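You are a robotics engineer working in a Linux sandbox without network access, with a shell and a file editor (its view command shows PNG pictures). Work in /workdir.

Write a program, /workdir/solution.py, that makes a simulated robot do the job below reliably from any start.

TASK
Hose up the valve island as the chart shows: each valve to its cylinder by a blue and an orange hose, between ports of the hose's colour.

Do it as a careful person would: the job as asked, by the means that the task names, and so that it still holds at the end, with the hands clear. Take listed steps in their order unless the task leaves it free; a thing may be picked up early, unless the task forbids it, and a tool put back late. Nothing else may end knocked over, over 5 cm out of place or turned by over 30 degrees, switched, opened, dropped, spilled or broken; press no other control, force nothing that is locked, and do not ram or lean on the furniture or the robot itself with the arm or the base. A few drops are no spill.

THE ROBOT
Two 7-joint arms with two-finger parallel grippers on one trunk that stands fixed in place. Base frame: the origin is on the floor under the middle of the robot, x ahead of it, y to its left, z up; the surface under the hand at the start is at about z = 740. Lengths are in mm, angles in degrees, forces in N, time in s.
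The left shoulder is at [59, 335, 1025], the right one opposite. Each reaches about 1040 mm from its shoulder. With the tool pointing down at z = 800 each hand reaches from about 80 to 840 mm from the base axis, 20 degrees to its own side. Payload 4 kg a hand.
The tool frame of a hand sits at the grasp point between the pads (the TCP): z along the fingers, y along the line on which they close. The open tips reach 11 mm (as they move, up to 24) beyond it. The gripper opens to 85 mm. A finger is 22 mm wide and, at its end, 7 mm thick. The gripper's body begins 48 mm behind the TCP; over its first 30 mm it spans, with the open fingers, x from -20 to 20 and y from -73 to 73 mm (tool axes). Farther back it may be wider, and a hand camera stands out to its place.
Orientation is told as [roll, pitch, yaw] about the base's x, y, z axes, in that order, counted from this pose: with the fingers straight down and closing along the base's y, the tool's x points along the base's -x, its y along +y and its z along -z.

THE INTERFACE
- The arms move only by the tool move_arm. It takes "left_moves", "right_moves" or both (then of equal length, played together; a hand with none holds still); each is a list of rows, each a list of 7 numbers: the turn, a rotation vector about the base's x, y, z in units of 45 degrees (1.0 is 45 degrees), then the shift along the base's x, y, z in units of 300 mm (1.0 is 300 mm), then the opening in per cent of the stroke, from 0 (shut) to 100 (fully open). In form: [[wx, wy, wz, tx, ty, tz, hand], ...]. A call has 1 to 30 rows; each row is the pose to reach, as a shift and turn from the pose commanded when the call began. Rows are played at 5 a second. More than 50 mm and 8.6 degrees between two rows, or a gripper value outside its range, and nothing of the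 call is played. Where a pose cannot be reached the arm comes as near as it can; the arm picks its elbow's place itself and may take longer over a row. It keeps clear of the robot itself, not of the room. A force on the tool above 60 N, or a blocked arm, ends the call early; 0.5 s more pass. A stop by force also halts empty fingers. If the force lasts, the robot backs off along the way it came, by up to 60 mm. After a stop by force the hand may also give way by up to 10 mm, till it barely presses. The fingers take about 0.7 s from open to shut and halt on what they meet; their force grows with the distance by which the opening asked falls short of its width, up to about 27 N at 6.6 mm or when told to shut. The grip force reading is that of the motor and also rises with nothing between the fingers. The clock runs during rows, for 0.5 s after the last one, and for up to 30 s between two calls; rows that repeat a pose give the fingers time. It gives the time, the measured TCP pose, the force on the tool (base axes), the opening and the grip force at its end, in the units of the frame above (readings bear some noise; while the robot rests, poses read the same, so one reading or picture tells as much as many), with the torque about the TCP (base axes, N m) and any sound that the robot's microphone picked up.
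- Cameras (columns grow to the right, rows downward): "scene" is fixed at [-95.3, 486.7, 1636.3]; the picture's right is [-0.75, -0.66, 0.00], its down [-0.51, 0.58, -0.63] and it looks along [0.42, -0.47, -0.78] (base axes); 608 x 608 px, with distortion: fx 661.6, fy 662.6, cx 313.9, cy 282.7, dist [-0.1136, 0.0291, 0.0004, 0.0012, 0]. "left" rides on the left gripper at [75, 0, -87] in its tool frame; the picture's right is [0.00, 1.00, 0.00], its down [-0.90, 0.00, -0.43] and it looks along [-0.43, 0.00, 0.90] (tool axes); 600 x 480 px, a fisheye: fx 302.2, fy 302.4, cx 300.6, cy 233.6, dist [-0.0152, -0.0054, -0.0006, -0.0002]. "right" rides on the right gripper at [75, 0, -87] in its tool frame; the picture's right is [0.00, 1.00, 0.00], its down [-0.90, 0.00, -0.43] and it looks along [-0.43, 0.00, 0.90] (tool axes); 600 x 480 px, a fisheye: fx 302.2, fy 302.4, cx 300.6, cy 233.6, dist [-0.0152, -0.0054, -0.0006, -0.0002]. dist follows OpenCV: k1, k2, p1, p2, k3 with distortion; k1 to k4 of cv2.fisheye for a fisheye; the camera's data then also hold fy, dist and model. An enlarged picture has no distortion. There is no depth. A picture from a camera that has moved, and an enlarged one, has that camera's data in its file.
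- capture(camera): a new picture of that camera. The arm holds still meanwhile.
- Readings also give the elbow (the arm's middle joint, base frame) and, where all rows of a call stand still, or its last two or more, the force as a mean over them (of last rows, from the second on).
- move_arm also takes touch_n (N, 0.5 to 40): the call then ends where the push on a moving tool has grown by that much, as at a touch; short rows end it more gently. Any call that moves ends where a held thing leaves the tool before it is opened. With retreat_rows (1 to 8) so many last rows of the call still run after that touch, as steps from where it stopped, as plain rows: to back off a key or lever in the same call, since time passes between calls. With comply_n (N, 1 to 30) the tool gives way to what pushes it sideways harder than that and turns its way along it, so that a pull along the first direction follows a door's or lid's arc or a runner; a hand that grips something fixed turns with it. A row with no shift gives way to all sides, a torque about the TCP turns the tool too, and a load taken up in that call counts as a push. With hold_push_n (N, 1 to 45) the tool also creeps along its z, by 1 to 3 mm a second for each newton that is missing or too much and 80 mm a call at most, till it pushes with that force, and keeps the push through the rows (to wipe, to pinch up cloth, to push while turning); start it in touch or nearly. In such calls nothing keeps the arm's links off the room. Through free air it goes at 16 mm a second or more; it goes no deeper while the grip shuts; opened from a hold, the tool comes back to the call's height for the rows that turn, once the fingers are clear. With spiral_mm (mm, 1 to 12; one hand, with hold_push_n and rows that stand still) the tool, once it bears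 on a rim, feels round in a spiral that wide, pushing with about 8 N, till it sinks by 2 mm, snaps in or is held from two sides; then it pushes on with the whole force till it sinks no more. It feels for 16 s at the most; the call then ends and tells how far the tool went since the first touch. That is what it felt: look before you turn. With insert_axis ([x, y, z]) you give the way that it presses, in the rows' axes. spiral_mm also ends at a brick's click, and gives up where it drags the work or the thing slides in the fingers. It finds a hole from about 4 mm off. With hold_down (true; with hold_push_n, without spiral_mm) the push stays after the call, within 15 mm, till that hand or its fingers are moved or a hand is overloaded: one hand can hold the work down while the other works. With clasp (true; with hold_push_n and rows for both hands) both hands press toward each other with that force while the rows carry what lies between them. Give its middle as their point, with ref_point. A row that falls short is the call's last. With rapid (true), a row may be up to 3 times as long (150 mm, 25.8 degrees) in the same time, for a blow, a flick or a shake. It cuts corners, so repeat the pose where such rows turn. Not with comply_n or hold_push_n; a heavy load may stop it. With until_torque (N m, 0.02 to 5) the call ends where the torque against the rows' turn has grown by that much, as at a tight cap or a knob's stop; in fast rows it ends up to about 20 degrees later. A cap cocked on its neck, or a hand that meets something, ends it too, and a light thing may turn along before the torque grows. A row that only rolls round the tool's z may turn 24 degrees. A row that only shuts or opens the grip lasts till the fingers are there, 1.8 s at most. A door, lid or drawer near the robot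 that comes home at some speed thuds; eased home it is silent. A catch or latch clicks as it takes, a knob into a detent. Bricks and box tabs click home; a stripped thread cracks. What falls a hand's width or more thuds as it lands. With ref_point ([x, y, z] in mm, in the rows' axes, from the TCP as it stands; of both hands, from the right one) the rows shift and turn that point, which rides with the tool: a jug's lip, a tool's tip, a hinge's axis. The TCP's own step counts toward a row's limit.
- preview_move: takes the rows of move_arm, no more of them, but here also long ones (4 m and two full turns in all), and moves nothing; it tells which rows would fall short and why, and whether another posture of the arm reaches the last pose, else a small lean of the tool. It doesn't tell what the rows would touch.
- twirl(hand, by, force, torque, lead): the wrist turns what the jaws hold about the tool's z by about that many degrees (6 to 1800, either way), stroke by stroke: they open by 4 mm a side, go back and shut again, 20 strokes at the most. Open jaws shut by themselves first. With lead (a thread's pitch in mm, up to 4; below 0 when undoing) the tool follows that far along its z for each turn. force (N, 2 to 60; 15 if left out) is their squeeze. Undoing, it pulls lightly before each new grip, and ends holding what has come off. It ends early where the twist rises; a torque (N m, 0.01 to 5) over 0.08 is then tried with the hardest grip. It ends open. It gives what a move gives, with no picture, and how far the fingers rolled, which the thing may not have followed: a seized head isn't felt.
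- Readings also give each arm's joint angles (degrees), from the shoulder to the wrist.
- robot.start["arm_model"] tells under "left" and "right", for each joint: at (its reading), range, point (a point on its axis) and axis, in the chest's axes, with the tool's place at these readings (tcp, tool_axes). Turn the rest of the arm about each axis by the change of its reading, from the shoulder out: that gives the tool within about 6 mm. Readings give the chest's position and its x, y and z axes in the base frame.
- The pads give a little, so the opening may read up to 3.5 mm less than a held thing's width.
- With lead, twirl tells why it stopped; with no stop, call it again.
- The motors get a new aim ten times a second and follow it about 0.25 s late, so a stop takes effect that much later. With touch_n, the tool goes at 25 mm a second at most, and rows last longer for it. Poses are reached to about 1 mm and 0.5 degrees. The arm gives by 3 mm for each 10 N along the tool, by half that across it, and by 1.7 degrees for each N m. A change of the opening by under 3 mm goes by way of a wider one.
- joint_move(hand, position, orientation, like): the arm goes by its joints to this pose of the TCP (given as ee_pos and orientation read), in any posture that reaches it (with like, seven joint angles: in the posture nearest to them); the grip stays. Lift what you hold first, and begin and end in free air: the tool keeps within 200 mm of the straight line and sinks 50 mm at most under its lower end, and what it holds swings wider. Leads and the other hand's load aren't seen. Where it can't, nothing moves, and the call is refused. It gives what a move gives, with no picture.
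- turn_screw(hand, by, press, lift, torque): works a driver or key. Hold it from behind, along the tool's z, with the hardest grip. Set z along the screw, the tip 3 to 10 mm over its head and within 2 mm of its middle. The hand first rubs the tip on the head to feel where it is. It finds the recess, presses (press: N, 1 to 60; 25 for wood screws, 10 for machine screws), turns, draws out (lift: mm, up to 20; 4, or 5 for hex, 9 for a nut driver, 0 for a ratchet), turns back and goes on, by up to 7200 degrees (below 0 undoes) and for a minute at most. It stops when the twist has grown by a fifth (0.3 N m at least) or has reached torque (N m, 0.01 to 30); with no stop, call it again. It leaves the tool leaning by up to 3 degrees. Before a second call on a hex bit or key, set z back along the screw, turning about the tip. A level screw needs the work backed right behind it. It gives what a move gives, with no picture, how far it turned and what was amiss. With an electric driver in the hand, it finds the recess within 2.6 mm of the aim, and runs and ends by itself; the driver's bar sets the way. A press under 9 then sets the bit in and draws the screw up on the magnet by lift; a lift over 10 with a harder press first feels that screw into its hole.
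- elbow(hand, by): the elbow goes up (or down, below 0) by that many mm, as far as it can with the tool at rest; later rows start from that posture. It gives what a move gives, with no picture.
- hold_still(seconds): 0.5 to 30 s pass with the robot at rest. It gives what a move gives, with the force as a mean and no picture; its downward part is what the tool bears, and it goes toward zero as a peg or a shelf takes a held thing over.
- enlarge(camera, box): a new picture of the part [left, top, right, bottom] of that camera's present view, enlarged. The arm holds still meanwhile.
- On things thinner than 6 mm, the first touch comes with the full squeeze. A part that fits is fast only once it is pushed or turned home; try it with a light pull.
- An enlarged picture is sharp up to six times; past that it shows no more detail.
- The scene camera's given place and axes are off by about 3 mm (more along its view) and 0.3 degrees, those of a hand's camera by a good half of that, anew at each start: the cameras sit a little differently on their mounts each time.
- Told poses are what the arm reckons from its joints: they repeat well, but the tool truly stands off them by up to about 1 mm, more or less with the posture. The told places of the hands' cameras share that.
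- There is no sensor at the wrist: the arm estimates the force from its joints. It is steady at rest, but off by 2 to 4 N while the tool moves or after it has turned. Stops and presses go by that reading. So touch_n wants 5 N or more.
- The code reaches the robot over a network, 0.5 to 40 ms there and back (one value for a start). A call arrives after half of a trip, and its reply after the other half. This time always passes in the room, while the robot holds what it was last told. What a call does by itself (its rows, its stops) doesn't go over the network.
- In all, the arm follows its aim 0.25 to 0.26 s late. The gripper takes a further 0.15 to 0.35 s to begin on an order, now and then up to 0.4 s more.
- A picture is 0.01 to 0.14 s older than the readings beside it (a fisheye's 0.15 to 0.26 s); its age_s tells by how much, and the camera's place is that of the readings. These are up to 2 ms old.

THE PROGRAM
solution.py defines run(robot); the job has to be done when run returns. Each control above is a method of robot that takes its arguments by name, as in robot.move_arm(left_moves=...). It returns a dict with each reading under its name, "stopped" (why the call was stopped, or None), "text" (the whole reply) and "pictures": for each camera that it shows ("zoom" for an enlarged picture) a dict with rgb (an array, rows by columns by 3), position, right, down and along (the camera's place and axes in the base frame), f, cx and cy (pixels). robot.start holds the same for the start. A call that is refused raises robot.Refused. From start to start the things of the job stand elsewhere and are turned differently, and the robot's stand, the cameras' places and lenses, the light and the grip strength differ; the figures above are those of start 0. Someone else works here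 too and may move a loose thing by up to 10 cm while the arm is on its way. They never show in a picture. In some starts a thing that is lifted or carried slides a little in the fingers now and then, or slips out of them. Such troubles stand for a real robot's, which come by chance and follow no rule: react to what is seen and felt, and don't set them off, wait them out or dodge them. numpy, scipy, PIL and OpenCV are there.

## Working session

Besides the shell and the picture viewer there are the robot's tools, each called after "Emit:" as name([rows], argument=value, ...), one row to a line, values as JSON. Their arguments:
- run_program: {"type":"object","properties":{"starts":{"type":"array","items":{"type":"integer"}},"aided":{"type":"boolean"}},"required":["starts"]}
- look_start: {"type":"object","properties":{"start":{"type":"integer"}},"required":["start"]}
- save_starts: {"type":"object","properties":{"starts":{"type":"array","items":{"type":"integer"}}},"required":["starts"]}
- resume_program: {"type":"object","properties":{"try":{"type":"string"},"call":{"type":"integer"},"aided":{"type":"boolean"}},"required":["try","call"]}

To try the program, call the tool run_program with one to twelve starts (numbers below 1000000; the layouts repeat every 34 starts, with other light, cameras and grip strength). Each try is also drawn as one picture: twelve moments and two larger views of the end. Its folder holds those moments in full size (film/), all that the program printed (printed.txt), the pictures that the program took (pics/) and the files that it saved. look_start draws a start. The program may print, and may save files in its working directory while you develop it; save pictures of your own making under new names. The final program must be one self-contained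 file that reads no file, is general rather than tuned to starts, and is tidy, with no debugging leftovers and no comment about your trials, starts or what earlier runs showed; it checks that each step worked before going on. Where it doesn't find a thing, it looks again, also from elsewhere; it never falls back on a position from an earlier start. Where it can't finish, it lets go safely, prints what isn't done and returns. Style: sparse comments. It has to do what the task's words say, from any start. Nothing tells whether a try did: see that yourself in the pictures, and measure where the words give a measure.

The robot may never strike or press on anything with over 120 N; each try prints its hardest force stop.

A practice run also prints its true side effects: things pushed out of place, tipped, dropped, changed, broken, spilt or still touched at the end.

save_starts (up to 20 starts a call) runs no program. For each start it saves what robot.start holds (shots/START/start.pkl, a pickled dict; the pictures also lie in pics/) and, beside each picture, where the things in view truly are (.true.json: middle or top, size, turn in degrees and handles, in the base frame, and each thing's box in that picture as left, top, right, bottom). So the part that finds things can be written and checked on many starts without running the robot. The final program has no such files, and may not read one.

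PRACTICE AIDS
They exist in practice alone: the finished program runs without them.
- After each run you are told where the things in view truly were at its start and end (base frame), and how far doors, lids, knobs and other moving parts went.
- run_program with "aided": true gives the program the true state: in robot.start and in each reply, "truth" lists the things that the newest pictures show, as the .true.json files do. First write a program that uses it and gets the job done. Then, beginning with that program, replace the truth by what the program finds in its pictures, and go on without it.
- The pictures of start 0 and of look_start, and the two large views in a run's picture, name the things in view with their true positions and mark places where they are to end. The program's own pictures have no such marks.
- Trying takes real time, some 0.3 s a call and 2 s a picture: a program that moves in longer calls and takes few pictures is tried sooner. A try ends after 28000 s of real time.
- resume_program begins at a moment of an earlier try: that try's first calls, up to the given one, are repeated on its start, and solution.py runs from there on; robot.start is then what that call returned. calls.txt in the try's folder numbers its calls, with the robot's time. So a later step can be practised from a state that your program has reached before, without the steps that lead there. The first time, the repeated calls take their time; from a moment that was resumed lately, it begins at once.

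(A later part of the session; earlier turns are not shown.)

```bash
cd /workdir && cat src/c_ports.py src/d_plan.py
```

```text
class Grid:
    """A level raster in which rows run against ahead and columns against left."""

    def __init__(self, origin, ahead, ahead_span, left_span, size):
        self.origin, self.ahead, self.left = level(origin), ahead, np.cross(UP, ahead)
        self.top, self.edge, self.size = ahead_span[1], left_span[1], size
        self.shape = (int(np.ptp(ahead_span) / size), int(np.ptp(left_span) / size))

    def point(self, rows, columns, z):
        a = self.top - np.asarray(rows, float)[..., None] * self.size
        b = self.edge - np.asarray(columns, float)[..., None] * self.size
        return self.origin + a * self.ahead + b * self.left + z * UP

    def points(self, z):
        return self.point(*np.indices(self.shape), z)


def peaks(score, least, apart):
    top = (score == ndimage.maximum_filter(score, apart)) & (score > least)
    found = []
    for at in sorted(np.argwhere(top), key=lambda at: -score[tuple(at)]):
        if all(norm(at - other) > apart / 2 for other in found):
            found.append(at)
    return found


def find_rings(view, colour, z):
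    """Middles of the coloured rings that the view shows at height z."""
    grid = Grid(np.zeros(3), heading(0), (300, 900), (-750, 450), 1.0)
    tint = view.sample(view.tint(colour), grid.points(z))
    r = np.hypot(*np.mgrid[-15:16, -15:16])
    zones = (r > RING_INNER + 0.5) & (r < RING_OUTER - 0.5), r < RING_INNER - 2, (r > RING_OUTER + 2) & (r < 15)
    ring, hole, outside = (cv2.filter2D(tint, -1, (zone / zone.sum()).astype(np.float32)) for zone in zones)
    score = np.minimum(ring - hole, ring - 2 * outside)
    return [grid.point(*at, z) for at in peaks(score, 0.15, 21)]


def ring_middle(view, colour, guess):
    """Middle of the ring near guess, or None unless all of the ring shows."""
    angles = np.radians(np.arange(0, 360, 10))
    spokes = np.stack([np.cos(angles), np.sin(angles), 0 * angles], -1)
    radii = np.arange(2.5, 14.5, 0.25)
    for _ in range(5):
        points = guess + spokes[:, None] * radii[:, None]
        tint = view.sample(view.tint(colour), points)
        height = tint.max(1)
        if height.min() < 0.3 or not view.shows(points).all():
            return None
        weight = np.clip(tint - 0.35 * height[:, None], 0, None)
        radius = weight @ radii / weight.sum(1)
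        shift = 2 * (radius[:, None] * spokes).mean(0)
        guess = guess + shift
    if radius.std() > 0.6 or abs(radius.mean() - (RING_INNER + RING_OUTER) / 2) > 1.3:
        return None
    return guess


def find_port_pairs(views, z):
    """The (orange, blue) port pairs that stand in one line, from left to right."""
    rings = {}
    for colour in ("orange", "blue"):
        groups = []
        for p in (p for view in views for p in find_rings(view, colour, z)):
            group = next((g for g in groups if norm(g[0] - p) < 15), None)
            groups.append([p]) if group is None else group.append(p)
        rings[colour] = [np.mean(g, 0) for g in groups]
    pairs = np.array([(o, b) for o in rings["orange"] for b in rings["blue"]
                      if abs(norm(b - o) - ROW_GAP) < 5]).reshape(-1, 2, 3)
    best = pairs[:0]
    for a, b in itertools.combinations(pairs, 2):
        ahead = unit(np.cross(a[0] - b[0], UP))
        ahead *= np.sign(ahead @ (a[1] - a[0]))
        line = pairs[(np.abs((pairs[:, 0] - a[0]) @ ahead) < 6) & (unit(pairs[:, 1] - pairs[:, 0]) @ ahead > 0.97)]
        best = max(best, line, key=len)
    return best[np.argsort(-best[:, 0, 1])]


def calibrate(views, pairs):
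    """Fits the ports and both cameras' mounts to the views (hand, view); gives them and each port's count."""
    ports = pairs.reshape(-1, 3).copy()
    n = len(ports)
    fix = np.zeros((2, 6))
    for _ in range(3):
        seen = []
        for hand, view in views:
            fixed = View(view.picture, view.tool, fix[HANDS.index(hand)])
            middles = [ring_middle(fixed, ("orange", "blue")[i % 2], p) for i, p in enumerate(ports)]
            index = [i for i, m in enumerate(middles) if m is not None]
            seen.append((index, fixed.pixel(np.reshape([middles[i] for i in index], (-1, 3)))))

        def unpack(x):
            return np.column_stack([x[:2 * n].reshape(n, 2), np.full(n, x[2 * n])]), x[2 * n + 1:].reshape(-1, 6)

        def misfit(x):
            places, shifts = unpack(x)
            sizes = [(norm(places[1::2] - places[::2]).mean() - ROW_GAP) / 0.01, places[0, 2] - TABLE - BLOCK_HEIGHT]
            out = [sizes, (shifts[:2] / [1.5, 1.5, 1.5, 0.2, 0.2, 0.2]).ravel(),
                   (shifts[2:] / [0.4, 0.4, 0.4, 0.06, 0.06, 0.06]).ravel(), (places - ports).ravel() / 30]
            for k, ((hand, view), (index, pixels)) in enumerate(zip(views, seen)):
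                moved = View(view.picture, view.tool, shifts[HANDS.index(hand)] + shifts[2 + k])
                out.append((moved.pixel(places[index]) - pixels).ravel() / 0.25)
            return np.concatenate(out)

        guess = np.concatenate([ports[:, :2].ravel(), ports[:1, 2], fix.ravel(), np.zeros(6 * len(views))])
        fit = least_squares(misfit, guess, loss="soft_l1", f_scale=2.0, max_nfev=15)
        ports, shifts = unpack(fit.x)
        fix = shifts[:2]
    counts = np.bincount([i for index, _ in seen for i in index], minlength=n)
    dbg("calibration", np.std(fit.fun[-2 * counts.sum():]) * 0.25, shifts[2:, :3].std(0), counts)
    return ports.reshape(-1, 2, 3), dict(zip(HANDS, fix)), counts


def box_distance(points, low, high):
    """Signed distance from the points to the nearest of the boxes."""
    out = np.maximum(low - points[..., None, :], points[..., None, :] - high)
    return (norm(np.maximum(out, 0)) + np.minimum(out.max(-1), 0)).min(-1)


def finger_reach(opening):
    return 24.0 - 13.0 * (max(opening - 10.0, 0.0) / 75.0) ** 2


def hand_balls(opening):
    """The hand as balls (x, y, z, radius) in the tool frame."""
    y, tip = opening / 2, finger_reach(opening)
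    half = [(x, y + 3.5, tip - back, 3.5) for x in (-7.5, 0, 7.5) for back in (3.5, 11, 19)]
    half += [(x, y + 7, tip - back, 7) for x in (-5, 5) for back in (27, 37)]
    half += [(0, y + 13, tip - 52, 14), (0, 0.5 * y + 20, -52, 21), (0, 0.3 * y + 46, -68, 19), (55, 25, -165, 32)]
    middle = [(0, 0, -92, 42), (0, 0, -125, 42), (83, 0, -99, 25), (60, 0, -115, 25), (-52, 0, -115, 28)]
    middle += [(0, 0, z, 50) for z in (-170, -220, -270, -310)]
    return np.array(half + [(a, -b, c, r) for a, b, c, r in half] + middle, float)


class Bench:
    """The plate with its ports and what stands around it; local axes are ahead, left and up."""

    def __init__(self, pairs):
        self.pairs = pairs
        flat = (pairs - pairs.mean(0))[..., :2].reshape(-1, 2)
        left = np.linalg.svd(flat)[2][0]
        self.left = np.append(left * np.sign(left[1]), 0.0)
        self.ahead = np.cross(self.left, UP)
        self.axes = np.array([self.ahead, self.left, UP])
        across = pairs[:, 0] @ self.left
        first = int(np.argmin(across[:-2] - across[2:]))
        self.valves = [first, first + 1, first + 2]
        self.cylinders = [i for i in range(len(pairs)) if i not in self.valves]
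        self.origin = level(pairs[first + 1, 0])
        self.top = pairs[..., 2].mean()
        self.table = self.top - BLOCK_HEIGHT
        self.filled, self.arches = set(), []

    def local(self, points):
        return (np.asarray(points, float) - self.origin) @ self.axes.T

    def world(self, ahead, left, z):
        return self.origin + np.array([ahead, left, z]) @ self.axes

    def port(self, key):
        return self.pairs[key[0], ("orange", "blue").index(key[1])]

    def solid_distance(self, points):
        u = self.local(self.pairs[:, 0])[:, 1]
        boxes = [(-53, u.min() - 50, 0, 66, u.max() + 52, self.table + PLATE_HEIGHT)]
        boxes += [(-36, left - 30, 0, 82, left + 30, self.top) for left in u]
        for ahead, left, _ in (self.local(self.port(key)) for key in self.filled):
            boxes.append((ahead - 8, left - 8, 0, ahead + 8, left + 8, self.top + BODY + COLLAR))
        boxes, p = np.array(boxes), self.local(points)
        ahead, left, height = p[..., 0], p[..., 1], p[..., 2] - self.table
        chart = np.maximum(np.maximum(0.89 * (80 - ahead) + 0.45 * height, height - 285), np.abs(left) - 450)
        return np.min([box_distance(p, boxes[:, :3], boxes[:, 3:]), height, chart, 800 - left, 440 - ahead], 0)

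    def add_arch(self, first, second):
        a, b = (self.port(key) + (BODY + COLLAR) * UP for key in (first, second))
        t = np.linspace(0, np.pi, 30)[:, None]
        rise = np.sqrt(max(HOSE ** 2 - norm(b - a) ** 2, 0)) * 0.4
        self.arches.append(a + (b - a) * (1 - np.cos(t)) / 2 + rise * np.sin(t) * UP)

    def arch_distance(self, points):
        if not self.arches:
            return np.full(points.shape[:-1], 1e3)
        return cKDTree(np.vstack(self.arches)).query(points)[0]


class Planner:
    """Rates paths of a hand by how the arm would follow them, and takes the arm to where they begin."""

    TRUNK = (np.array([[-85, -425, 820], [-70, -70, 0], [-20, -35, 0], [-90, -170, 1480]], float),
             np.array([[145, 425, 897], [90, 70, 897], [60, 35, 1500], [150, 170, 1800]], float))
    COMFORT = np.array([20.0, 15.0, 20.0, 9.0, 20.0, 15.0, 20.0])

    def __init__(self, rig):
        self.rig, self.bench = rig, None
        start = rig.robot.start
        self.arms = {h: Arm(start["arm_model"][h], start) for h in HANDS}
        self.seeds = np.random.default_rng(0).uniform(-1, 1, (120, 7)) * [120, 60, 120, 30, 170, 100, 170]
        self.seeds += [0, 25, 0, 95, 0, 0, 0]
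        self.parked = {}

    def limbs(self, hand, q):
        """Points along the upper arm, the forearm and the hand."""
        tcp, _, points, _ = self.arms[hand].forward(q)
        t = np.array([0.25, 0.5, 0.75, 1.0])[:, None]
        ends = points[:, 1], points[:, 3], points[:, 5], tcp + 0.2 * (points[:, 5] - tcp)
        return np.concatenate([a[:, None] + (b - a)[:, None] * t for a, b in zip(ends, ends[1:])], 1)

    def strain(self, hand, q, other=None):
        """The cost of postures: joints near their ends and links near things."""
        arm, peer = self.arms[hand], HANDS[hand == "left"]
        margin = np.minimum(q - arm.low, arm.high - q)
        limbs = self.limbs(hand, q)
        peer_limbs = self.limbs(peer, (self.rig.joints(peer) if other is None else other)[None])[0]
        posts = np.array([self.arms[h].points[1] - z * UP for h in HANDS for z in (0, 80)])
        own = np.concatenate([limbs[:, :4], np.broadcast_to(posts, (len(q), 4, 3))], 1)
        gaps = [box_distance(limbs[:, 1:], *self.TRUNK).min(1) - 55,
                norm(limbs[:, :, None] - peer_limbs).min((1, 2)) - 135,
                norm(limbs[:, 7:, None] - own[:, None]).min((1, 2)) - 115]
        if self.bench:
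            gaps.append(self.bench.solid_distance(limbs[:, :9]).min(1) - 65)
        gap = np.min(gaps, 0)
        cost = (np.maximum(1 - margin / self.COMFORT, 0) ** 2).sum(1) * 10 + np.maximum(1 - gap / 50, 0) ** 2 * 10
        cost += np.maximum(1150 - limbs[:, 3, 2], 0) / 40
        return np.where((margin.min(1) < 1) | (gap < 0), np.inf, cost)

    def postures(self, hand, pose):
        """Different postures of the arm that reach the pose."""
        seeds = np.vstack([self.rig.joints(hand), self.seeds])
        q, short = self.arms[hand].approach(seeds, *pose, rounds=22)
        kept = []
        for one in q[short < 1]:
            if all(np.abs(one - other).max() > 18 for other in kept):
                kept.append(one)
        return np.array(kept).reshape(-1, 7)

    @staticmethod
    def sampled(paths, step=35.0, swing=7.0):
        """Paths with equally many waypoints as arrays of finely spaced poses."""
        p = np.array([[pose[0] for pose in path] for path in paths])
        r = np.array([[pose[1] for pose in path] for path in paths])
        places, turns = [p[:, 0]], [r[:, 0]]
        for k in range(p.shape[1] - 1):
            shift = p[:, k + 1] - p[:, k]
            w = Rotation.from_matrix(r[:, k + 1] @ r[:, k].transpose(0, 2, 1)).as_rotvec(degrees=True)
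            n = int(np.ceil(max(norm(shift).max() / step, norm(w).max() / swing, 1)))
            for t in np.arange(1, n + 1) / n:
                places.append(p[:, k] + t * shift)
                turns.append(Rotation.from_rotvec(t * w, degrees=True).as_matrix() @ r[:, k])
        return np.stack(places, 1), np.stack(turns, 1)

    def hand_cost(self, paths, opening):
        """Per path, the cost of the hand's nearness to solid things and to laid hoses."""
        if self.bench is None:
            return np.zeros(len(paths))
        p, r = self.sampled(paths, 15.0)
        balls = hand_balls(opening)
        centres = p[:, :, None] + np.einsum("nkij,bj->nkbi", r, balls[:, :3])
        gap = np.array([(self.bench.solid_distance(c) - balls[:, 3]).min() for c in centres])
        brush = np.maximum(8 - (self.bench.arch_distance(centres) - balls[:, 3]).min((1, 2)), 0)
        return np.where(gap < 0, np.inf, brush ** 2 / 60)

    def follow(self, hand, paths, q, which, other=None):
        """Runs posture q[i] along paths[which[i]]; gives the costs and the last postures."""
        p, r = self.sampled(paths)
        q, worst = q.copy(), np.zeros(len(q))
        for k in range(p.shape[1]):
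            live = np.flatnonzero(np.isfinite(worst))
            if not len(live):
                break
            new, short = self.arms[hand].approach(q[live], p[which[live], k], r[which[live], k])
            jump = np.maximum(np.abs(new - q[live]).max(1) - 15, 0) / 4
            cost = np.where(short > 6, np.inf, self.strain(hand, new, other) + jump)
            q[live], worst[live] = new, np.maximum(worst[live], cost)
        return worst, q

    def rank(self, hand, paths, opening, extra=0.0):
        """(cost, index of path, first posture) for paths that begin at one pose, best first."""
        costs = self.hand_cost(paths, opening) + extra
        good = np.flatnonzero(np.isfinite(costs))
        starts = self.postures(hand, paths[0][0]) if len(good) else []
        if not len(starts):
            return []
        which, q = np.repeat(good, len(starts)), np.tile(starts, (len(good), 1))
        worst, _ = self.follow(hand, paths, q, which, self.parked.get(HANDS[hand == "left"]))
        total = worst + costs[which] + np.abs(q - self.rig.joints(hand)).max(1) / 200
        return [(total[i], which[i], q[i]) for i in np.argsort(total) if np.isfinite(total[i])]

    def direct(self, hand, paths):
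        """Costs and last postures for following each path from where the arm is."""
        paths = [[self.rig.pose(hand)] + list(path) for path in paths]
        q = np.tile(self.rig.joints(hand), (len(paths), 1))
        worst, q = self.follow(hand, paths, q, np.arange(len(paths)))
        return worst + self.hand_cost(paths, self.rig.opening[hand]), q

    def swing_is_clear(self, hand, start, goal):
        q = start + np.linspace(0, 1, 25)[:, None] * (goal - start)
        tcp, tool, _, _ = self.arms[hand].forward(q)
        limbs = self.limbs(hand, q)
        if self.bench is None:
            return True
        balls = hand_balls(self.rig.opening[hand])
        centres = tcp[:, None] + np.einsum("kij,bj->kbi", tool, balls[:, :3])
        gap = np.minimum(self.bench.solid_distance(centres), self.bench.arch_distance(centres)) - balls[:, 3]
        return gap[1:].min() > 10 and self.bench.solid_distance(limbs).min() > 62

    def swing(self, hand, q, pose=None):
        """Takes the arm to posture q by its joints."""
        if not self.swing_is_clear(hand, self.rig.joints(hand), q):
            return False
        p, r = pose or [x[0] for x in self.arms[hand].forward(q[None])[:2]]
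        angles = Rotation.from_matrix(r @ DOWN_POSE).as_euler("xyz", degrees=True)
        try:
            self.rig.call("joint_move", hand=hand, position=p.tolist(), orientation=angles.tolist(), like=q.tolist())
        except self.rig.robot.Refused:
            return False
        return norm(self.rig.pose(hand)[0] - p) < 8

    def go(self, hand, pose, posture=None):
        """Takes an empty hand through free air to the pose, in that posture if one is given."""
        cost, q = self.direct(hand, [[pose]])
        if cost[0] < 6 and (posture is None or np.abs(q[0] - posture).max() < 8):
            if self.rig.move(hand, [pose], step=48, swing=8.3) is None:
                return True
        if posture is None:
            q = self.postures(hand, pose)
            cost = self.strain(hand, q) + np.abs(q - self.rig.joints(hand)).max(1) / 60 if len(q) else []
            choices = [q[i] for i in np.argsort(cost)[:4] if np.isfinite(cost[i])]
        else:
            choices = [posture]
        if any(self.swing(hand, q, pose) for q in choices):
            return True
        if not choices or hand not in self.parked or not self.swing(hand, self.parked[hand]):
            return False
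        return any(self.swing(hand, q, pose) for q in choices)

    def choose_parking(self):
        for hand in HANDS:
            pose = np.array([300.0, 410.0 * SIDE[hand], 1220.0]), attitude(180)
            q = self.postures(hand, pose)
            self.parked[hand] = q[np.argmin(np.abs(q[:, 2:5:2]).sum(1) + np.abs(q[:, 0]) + np.abs(q[:, 6]))]

    def is_parked(self, hand):
        return np.abs(self.rig.joints(hand) - self.parked[hand]).max() < 25

    def park(self, hand):
        """Takes the hand up and to its own side, out of the other's way."""
        goal = self.parked[hand]
        if self.is_parked(hand) or self.swing(hand, goal):
            return True
        p, r = (x[0] for x in self.arms[hand].forward(goal[None])[:2])
        here, tool = self.rig.pose(hand)
        upright = attitude(bearing(tool[:, 1]) - 90)
        ways = [[(np.array([*at[:2], max(here[2], z)]), turned)]
                for z in (1100, 1200) for at in (here, (here + p) / 2, p) for turned in (tool, upright)]
        costs, ends = self.direct(hand, ways)
        for i in np.argsort(costs):
            if np.isfinite(costs[i]) and self.swing_is_clear(hand, ends[i], goal):
                self.rig.move(hand, ways[i], step=48)
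                break
        return self.swing(hand, goal) or self.go(hand, (p, r))

    def viewing_pose(self, hand, eye, target, yaw):
        """The pose from which the camera at eye has the target in the part that the fingers leave free."""
        picture = self.rig.robot.start["pictures"][hand]
        start = self.rig.start_pose[hand]
        mount = start[1].T @ (picture["position"] - start[0])
        sight = start[1].T @ unit(picture["along"] - 0.33 * np.array(picture["down"]))
        r = attitude(yaw)
        r = Rotation.align_vectors([unit(target - eye)], [r @ sight])[0].as_matrix() @ r
        return eye - r @ mount, r

    def view_from(self, hand, eyes, target, yaws=range(0, 360, 30)):
        """Takes the hand's camera to the first of the eyes that it can reach, aimed at the target."""
        for eye in eyes:
            poses = [self.viewing_pose(hand, eye, target, yaw) for yaw in yaws]
            poses.sort(key=lambda pose: norm(between(pose[1], self.rig.pose(hand)[1])))
            cost = self.direct(hand, [[pose] for pose in poses])[0] + np.arange(len(poses)) * 0.5
            best = int(np.argmin(cost))
            order = [best] if cost[best] < 6 else range(len(poses))
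            free = self.hand_cost([[pose] for pose in poses], self.rig.opening[hand]) == 0
            if any(free[i] and self.go(hand, poses[i]) for i in order):
                return True
        return False
```

```bash
cd /workdir && cat src/e_plugs.py src/f_chart.py
```

```text
class Plug:
    """A plug by the middle of its body and its axis, which points to the tip."""

    def __init__(self, colour, centre, axis, flat=True, outlines=(), misfit=0.0):
        self.colour, self.centre, self.axis = colour, centre, axis
        self.flat, self.outlines, self.misfit = flat, list(outlines), misfit

    @property
    def tail(self):
        return self.centre - (BODY / 2 + COLLAR) * self.axis


def disc(radius):
    n = int(radius)
    return (np.hypot(*np.mgrid[-n:n + 1, -n:n + 1]) <= radius).astype(np.uint8)


def direction(azimuth, elevation):
    return heading(azimuth) * np.cos(np.radians(elevation)) + UP * np.sin(np.radians(elevation))


def body_corners(x, across=CORNERS):
    """The corners of a plug's body, from its middle, azimuth, elevation and roll; the rear ones come first."""
    axis, side = direction(x[3], x[4]), heading(x[3] + 90)
    angles = np.radians(np.arange(30, 360, 60) + x[5])[:, None]
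    spokes = np.cos(angles) * side + np.sin(angles) * direction(x[3], x[4] + 90)
    return np.vstack([x[:3] + end * (BODY / 2 - BEVEL + cut) * axis + (across / 2 - 1.15 * cut) * spokes
                      for end in (-1, 1) for cut in (0.0, BEVEL)])


def held_marks(x):
    """The body's corners, its width being x[6], and then the ends of the collar's two edges as seen from the back."""
    axes = np.array([direction(x[3], x[4]), heading(x[3] + 90), direction(x[3], x[4] + 90)])
    base, end = -BODY / 2, -BODY / 2 - COLLAR
    marks = np.array([(base, 1.5, 4.0), (base, -1.5, 4.0), (end, -1.2, 2.0), (end, 1.2, 2.0)])
    return np.vstack([body_corners(x, x[6]), x[:3] + marks @ axes])


class Outline:
    """The body of a plug near centre as one view shows it, in mm across the line of sight."""

    WAYS = np.array([heading(a)[:2] for a in range(0, 360, 15)])
    SIZE, HALF = 0.25, 112

    def __init__(self, view, colour, centre):
        self.view, self.colour, self.centre = view, colour, centre
        self.sight, self.range = unit(centre - view.origin), norm(centre - view.origin)
        right = unit(np.cross(view.axes[1], self.sight))
        self.plane = np.array([right, np.cross(self.sight, right)])
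        self.blur = np.clip(self.range / 330, 0.45, 1.4)
        steps = np.arange(-self.HALF, self.HALF + 1) * self.SIZE
        points = centre + np.stack(np.meshgrid(steps, steps), -1) @ self.plane
        other = "blue" if colour == "orange" else "orange"
        mask, across = ((view.sample(view.tint(c), points) > 0.5).astype(np.uint8) for c in (colour, other))
        across = cv2.dilate(across, disc(1.2 / self.SIZE))
        mask |= cv2.morphologyEx(mask, cv2.MORPH_CLOSE, disc(4.5 / self.SIZE)) & across
        core = cv2.morphologyEx(mask, cv2.MORPH_OPEN, disc(4.5 / self.SIZE))
        labels = cv2.connectedComponents(core)[1]
        near = labels[self.HALF - 24:self.HALF + 25, self.HALF - 24:self.HALF + 25]
        self.found = bool(near.any() and view.shows(centre, 15))
        if self.found:
            body = (labels == np.bincount(near[near > 0]).argmax()).astype(np.uint8)
            body = cv2.dilate(body, disc(1.3 / self.SIZE)) & mask
            spots = (np.argwhere(body)[:, ::-1] - self.HALF) * self.SIZE
            self.extent = (spots @ self.WAYS.T).max(0) + 0.3
            self.middle = centre + spots.mean(0) @ self.plane
            self.full = max(np.median(view.sample(view.chroma(colour), points[body > 0][::7])), 0.1)

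    def project(self, corners):
        rays = corners - self.view.origin
        return (rays * (self.range / (rays @ self.sight))[:, None]) @ self.plane.T

    def rough_error(self, corners):
        return (self.project(corners) @ self.WAYS.T).max(0) - self.extent

    def edges(self, corners, reach):
        """Looks across the model's outline for the body's edge; gives the samples' errors as a function."""
        spots = self.project(corners)
        hull = cv2.convexHull(spots[:24].astype(np.float32), returnPoints=False).ravel()
        sides = list(zip(hull, np.roll(hull, -1)))
        if len(spots) > 24:
            sides = [side for side in sides if max(side) >= 12] + 3 * [(25, 24), (27, 26)]
        mixes, normals, pick = [], [], np.eye(len(spots))
        for i, j in sides:
            n = int(norm(spots[j] - spots[i]) / (0.9 * self.blur))
            mixes += [pick[i] + (pick[j] - pick[i]) * k / n for k in range(1, n)]
            normals += [unit(spots[j] - spots[i])[::-1] * [1, -1]] * (n - 1)
        mixes, normals = np.array(mixes), np.array(normals)
        offsets = np.arange(-reach - 1.2 * self.blur, reach + 1.2 * self.blur, self.blur / 6)
        at = self.centre + ((mixes @ spots)[:, None] + normals[:, None] * offsets[:, None]) @ self.plane
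        fall = -np.gradient(self.view.sample(self.view.chroma(self.colour), at), axis=1) / self.full
        liking = (np.abs(offsets) <= reach) * (1 - 0.3 * np.abs(offsets) / reach)
        peak = offsets[(ndimage.gaussian_filter1d(fall, 1.5) * liking).argmax(1)]
        fall = np.maximum(fall, 0) ** 2 * (np.abs(offsets - peak[:, None]) < self.blur)
        edge = ((mixes @ spots) * normals).sum(1) + fall @ offsets / (fall.sum(1) + 1e-9)
        trust = np.clip(np.sqrt(fall).sum(1) / 0.35 - 0.4, 0, 1)
        return lambda moved: ((mixes @ self.project(moved)) * normals).sum(1) - edge, trust


def refine(outlines, shape, x):
    """Fits the numbers x, from which shape makes a body's corners, to the edges; also gives the share of edge missed."""
    x, blur = np.array(x, float), np.mean([o.blur for o in outlines])
    for reach in (3.0, 3.0, 2.0, 1.5 * blur, blur, blur, blur):
        functions, trust = zip(*(o.edges(shape(x), reach) for o in outlines))
        errors = [np.concatenate([f(shape(x + d)) for f in functions]) for d in 0.01 * np.eye(len(x) + 1, len(x), -1)]
        slope = (np.array(errors[1:]) - errors[0]).T / 0.01
        weight = np.concatenate(trust) / (1 + (errors[0] / (0.25 * reach)) ** 2) ** 2
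        x -= np.linalg.solve(slope.T @ (slope * weight[:, None]) + 0.002 * np.eye(len(x)), slope.T @ (weight * errors[0]))
    return x, 1 - np.mean(np.concatenate(trust) / (1 + (errors[0] / (0.5 * blur)) ** 2))


def fit_plug(colour, outlines, centre, table):
    """The plug that has these outlines; it counts as lying flat if it nearly does."""
    tries = [np.array([*centre, a, e, 0.0]) for e in (0, 25, 50, 75) for a in range(0, 360, 15 + e // 2)]
    tries.sort(key=lambda x: sum(np.abs(o.rough_error(body_corners(x))).sum() for o in outlines))
    lying = next(x for x in tries if x[4] == 0)
    fits = [refine(outlines, body_corners, x) for x in [lying] + [x for x in tries if x[4]][:2]]
    x, misfit = min(fits, key=lambda fit: fit[1] + abs(fit[0][4]) / 1000)
    flat = x[2] - table - FLATS / 2 < 6 and abs(x[4]) < 12
    raw = x
    if flat:
        y = refine(outlines, lambda y: body_corners(np.array([*y[:2], table + FLATS / 2, y[2], 0, 0])), x[[0, 1, 3]])[0]
        x = np.array([*y[:2], table + FLATS / 2, y[2], 0])
    plug = Plug(colour, x[:3], direction(x[3], x[4]), flat, outlines, misfit)
    plug.raw = raw
    plug.axis = plug.axis * tip_side(plug)
    return plug


def tip_side(plug):
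    """1 if the plug's axis points to its steel stem, -1 if to its hose."""
    if abs(plug.axis[2]) > 0.8:
        return -np.sign(plug.axis[2])
    along = BODY / 2 + np.linspace(COLLAR + 1.0, STEM - 1.0, 6)
    ends = plug.centre + np.array([1, -1])[:, None, None] * along[:, None] * plug.axis
    front, back = np.mean([o.view.sample(o.view.tint(plug.colour), ends).mean(1) for o in plug.outlines], 0)
    return 1 if back > front else -1


def blob_rays(view, colour, grid, z):
    """Lines of sight to coloured patches that are thicker than a hose."""
    mask = (view.sample(view.tint(colour), grid.points(z)) > 0.5).astype(np.uint8)
    depth = cv2.GaussianBlur(cv2.distanceTransform(mask, cv2.DIST_L2, 5), (0, 0), 1.5) * grid.size
    outlines = [Outline(view, colour, grid.point(*at, z)) for at in peaks(depth, 4.3, int(20 / grid.size))]
    middles = []
    for outline in outlines:
        if outline.found and all(norm(outline.middle - m) > 7 for m in middles):
            middles.append(outline.middle)
    return [unit(m - view.origin) for m in middles]


def find_plugs(views, grid, table):
    """The plugs that two views show, in whatever pose."""
    plugs = []
    for colour in ("blue", "orange"):
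        rays = [blob_rays(view, colour, grid, table + FLATS / 2) for view in views]
        matches = []
        for (i, a), (j, b) in itertools.product(*map(enumerate, rays)):
            s, t = np.linalg.lstsq(np.column_stack([a, -b]), views[1].origin - views[0].origin, rcond=None)[0]
            p, q = views[0].origin + s * a, views[1].origin + t * b
            if norm(p - q) < 5 and -8 < p[2] - table < 190:
                matches.append((abs(p[2] - table - FLATS / 2), i, j, (p + q) / 2))
        used = set()
        for _, i, j, centre in sorted(matches, key=lambda m: m[0]):
            if (0, i) in used or (1, j) in used:
                continue
            outlines = [Outline(view, colour, centre) for view in views]
            if all(o.found for o in outlines):
                plug = fit_plug(colour, outlines, centre, table)
                if plug.misfit < 0.6:
                    plugs.append(plug)
                    used |= {(0, i), (1, j)}
    return plugs


def shared_tint(views, colour, points):
    """The tint at these points in the views that show them, the weakest counting most; -1 if none does."""
    tints = np.array([np.where(v.shows(points), v.sample(v.tint(colour), points), np.nan) for v in views])
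    seen = np.isfinite(tints)
    tints = np.minimum(np.where(seen, tints, 0) / 0.65, 1)
    mean = tints.sum(0) / np.maximum(seen.sum(0), 1)
    return np.where(seen.any(0), 0.5 * mean + 0.5 * np.where(seen, tints, 1).min(0), -1.0)


def trace_hose(views, plug, table):
    """Follows a plug's hose through space; gives its points and their tints."""
    step, width = 5.0, 300
    bends = np.array([[0.0, 0.0]] + [r * heading(a + 100 * r)[:2] for r in (0.06, 0.17) for a in range(0, 360, 45)])
    at = plug.tail + np.array(list(itertools.product((-1.0, 0.0, 1.0), (-1.0, 0.0, 1.0), (-2.0, 0.0, 2.0))))
    way, cost, history = np.tile(-plug.axis, (len(at), 1)), np.zeros(len(at)), []
    for _ in range(int(HOSE / step)):
        side = unit(np.cross(way, UP + [0.01, 0.0, 0.0]))
        ways = unit(way[:, None] + bends @ np.stack([side, np.cross(side, way)], 1))
        places = at[:, None] + step * ways
        tint = shared_tint(views, plug.colour, places)
        costs = cost[:, None] + np.where(tint < 0, 0.45, 1 - tint) + 8 * (bends ** 2).sum(1)
        costs += np.maximum(table + 1 - places[..., 2], 0) / 5 + (places[..., 2] - table) / 3000
        order = np.argsort(costs.ravel())[:8 * width]
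        cells = np.round(np.hstack([places.reshape(-1, 3)[order] / [2, 2, 4], ways.reshape(-1, 3)[order] / 0.15]))
        keep = order[np.sort(np.unique(cells @ np.pi ** np.arange(0, 12, 2), return_index=True)[1])[:width]]
        at, way, cost = places.reshape(-1, 3)[keep], ways.reshape(-1, 3)[keep], costs.ravel()[keep]
        history.append((at, keep // len(bends), tint.ravel()[keep]))
    line, tints, i = [], [], 0
    for at, parents, tint in history[::-1]:
        line.insert(0, at[i])
        tints.insert(0, tint[i])
        i = parents[i]
    return np.array(line), np.array(tints)


class Sight:
    """What pairs of views show: the loose plugs, and the hoses on the table as a cloud of points."""

    def __init__(self, bench):
        self.bench, self.views, self.plugs, self.clutter = bench, [], [], np.zeros((0, 3))

    def add(self, views, spot, radius):
        bench = self.bench
        self.views += views
        grid = Grid(spot, bench.ahead, (-radius, radius), (-radius, radius), 1.0)
        ports = bench.pairs.reshape(-1, 3)
        for plug in find_plugs(views, grid, bench.table):
            off = plug.centre - ports
            in_port = (norm(off[:, :2]) < 12) & (off[:, 2] < 8 + 20 * (abs(plug.axis[2]) > 0.7))
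            twin = next((p for p in self.plugs if norm(p.centre - plug.centre) < 11), None)
            plug.range = norm(level(plug.centre - spot))
            if not in_port.any() and (twin is None or plug.range < twin.range):
                self.plugs = [p for p in self.plugs if p is not twin] + [plug]
        points = grid.points(bench.table + HOSE_RADIUS + 0.5)
        both = views[0].shows(points) & views[1].shows(points)
        tint = np.maximum(shared_tint(views, "blue", points), shared_tint(views, "orange", points))
        self.clutter = np.vstack([self.clutter, points[both & (tint > 0.8)]])
        return self

    def obstacles(self, plug, hose=None):
        """Balls (x, y, z, radius) for all but this plug and, if it is given, its hose."""
        off = self.clutter - plug.centre
        along = off @ plug.axis
        keep = (np.abs(along) > BODY / 2 + 3) | (norm(level(off - along[:, None] * plug.axis)) > CORNERS / 2 + 2)
        others = [p for p in self.plugs if norm(p.centre - plug.centre) > 11]
        if hose is not None and len(self.clutter):
            keep &= cKDTree(hose[:, :2]).query(self.clutter[:, :2])[0] > 5
            keep &= norm(level(self.clutter - hose[-1] - 19 * unit(hose[-1] - hose[-3]))) > 22
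            others = [p for p in others if norm(p.tail - hose[-1]) > 18]
        balls = [[*(p.centre + t * p.axis), r] for p in others for t, r in ((-16, 4), (-6, 8), (6, 8), (16, 3.5), (22, 3.5))]
        return np.vstack([np.column_stack([self.clutter[keep], np.ones(keep.sum())]), np.reshape(balls, (-1, 4))])


def read_chart(job):
    b = job.bench
    c = b.cylinders
    return list(zip(b.valves, (c[1], c[2], c[0])))
```

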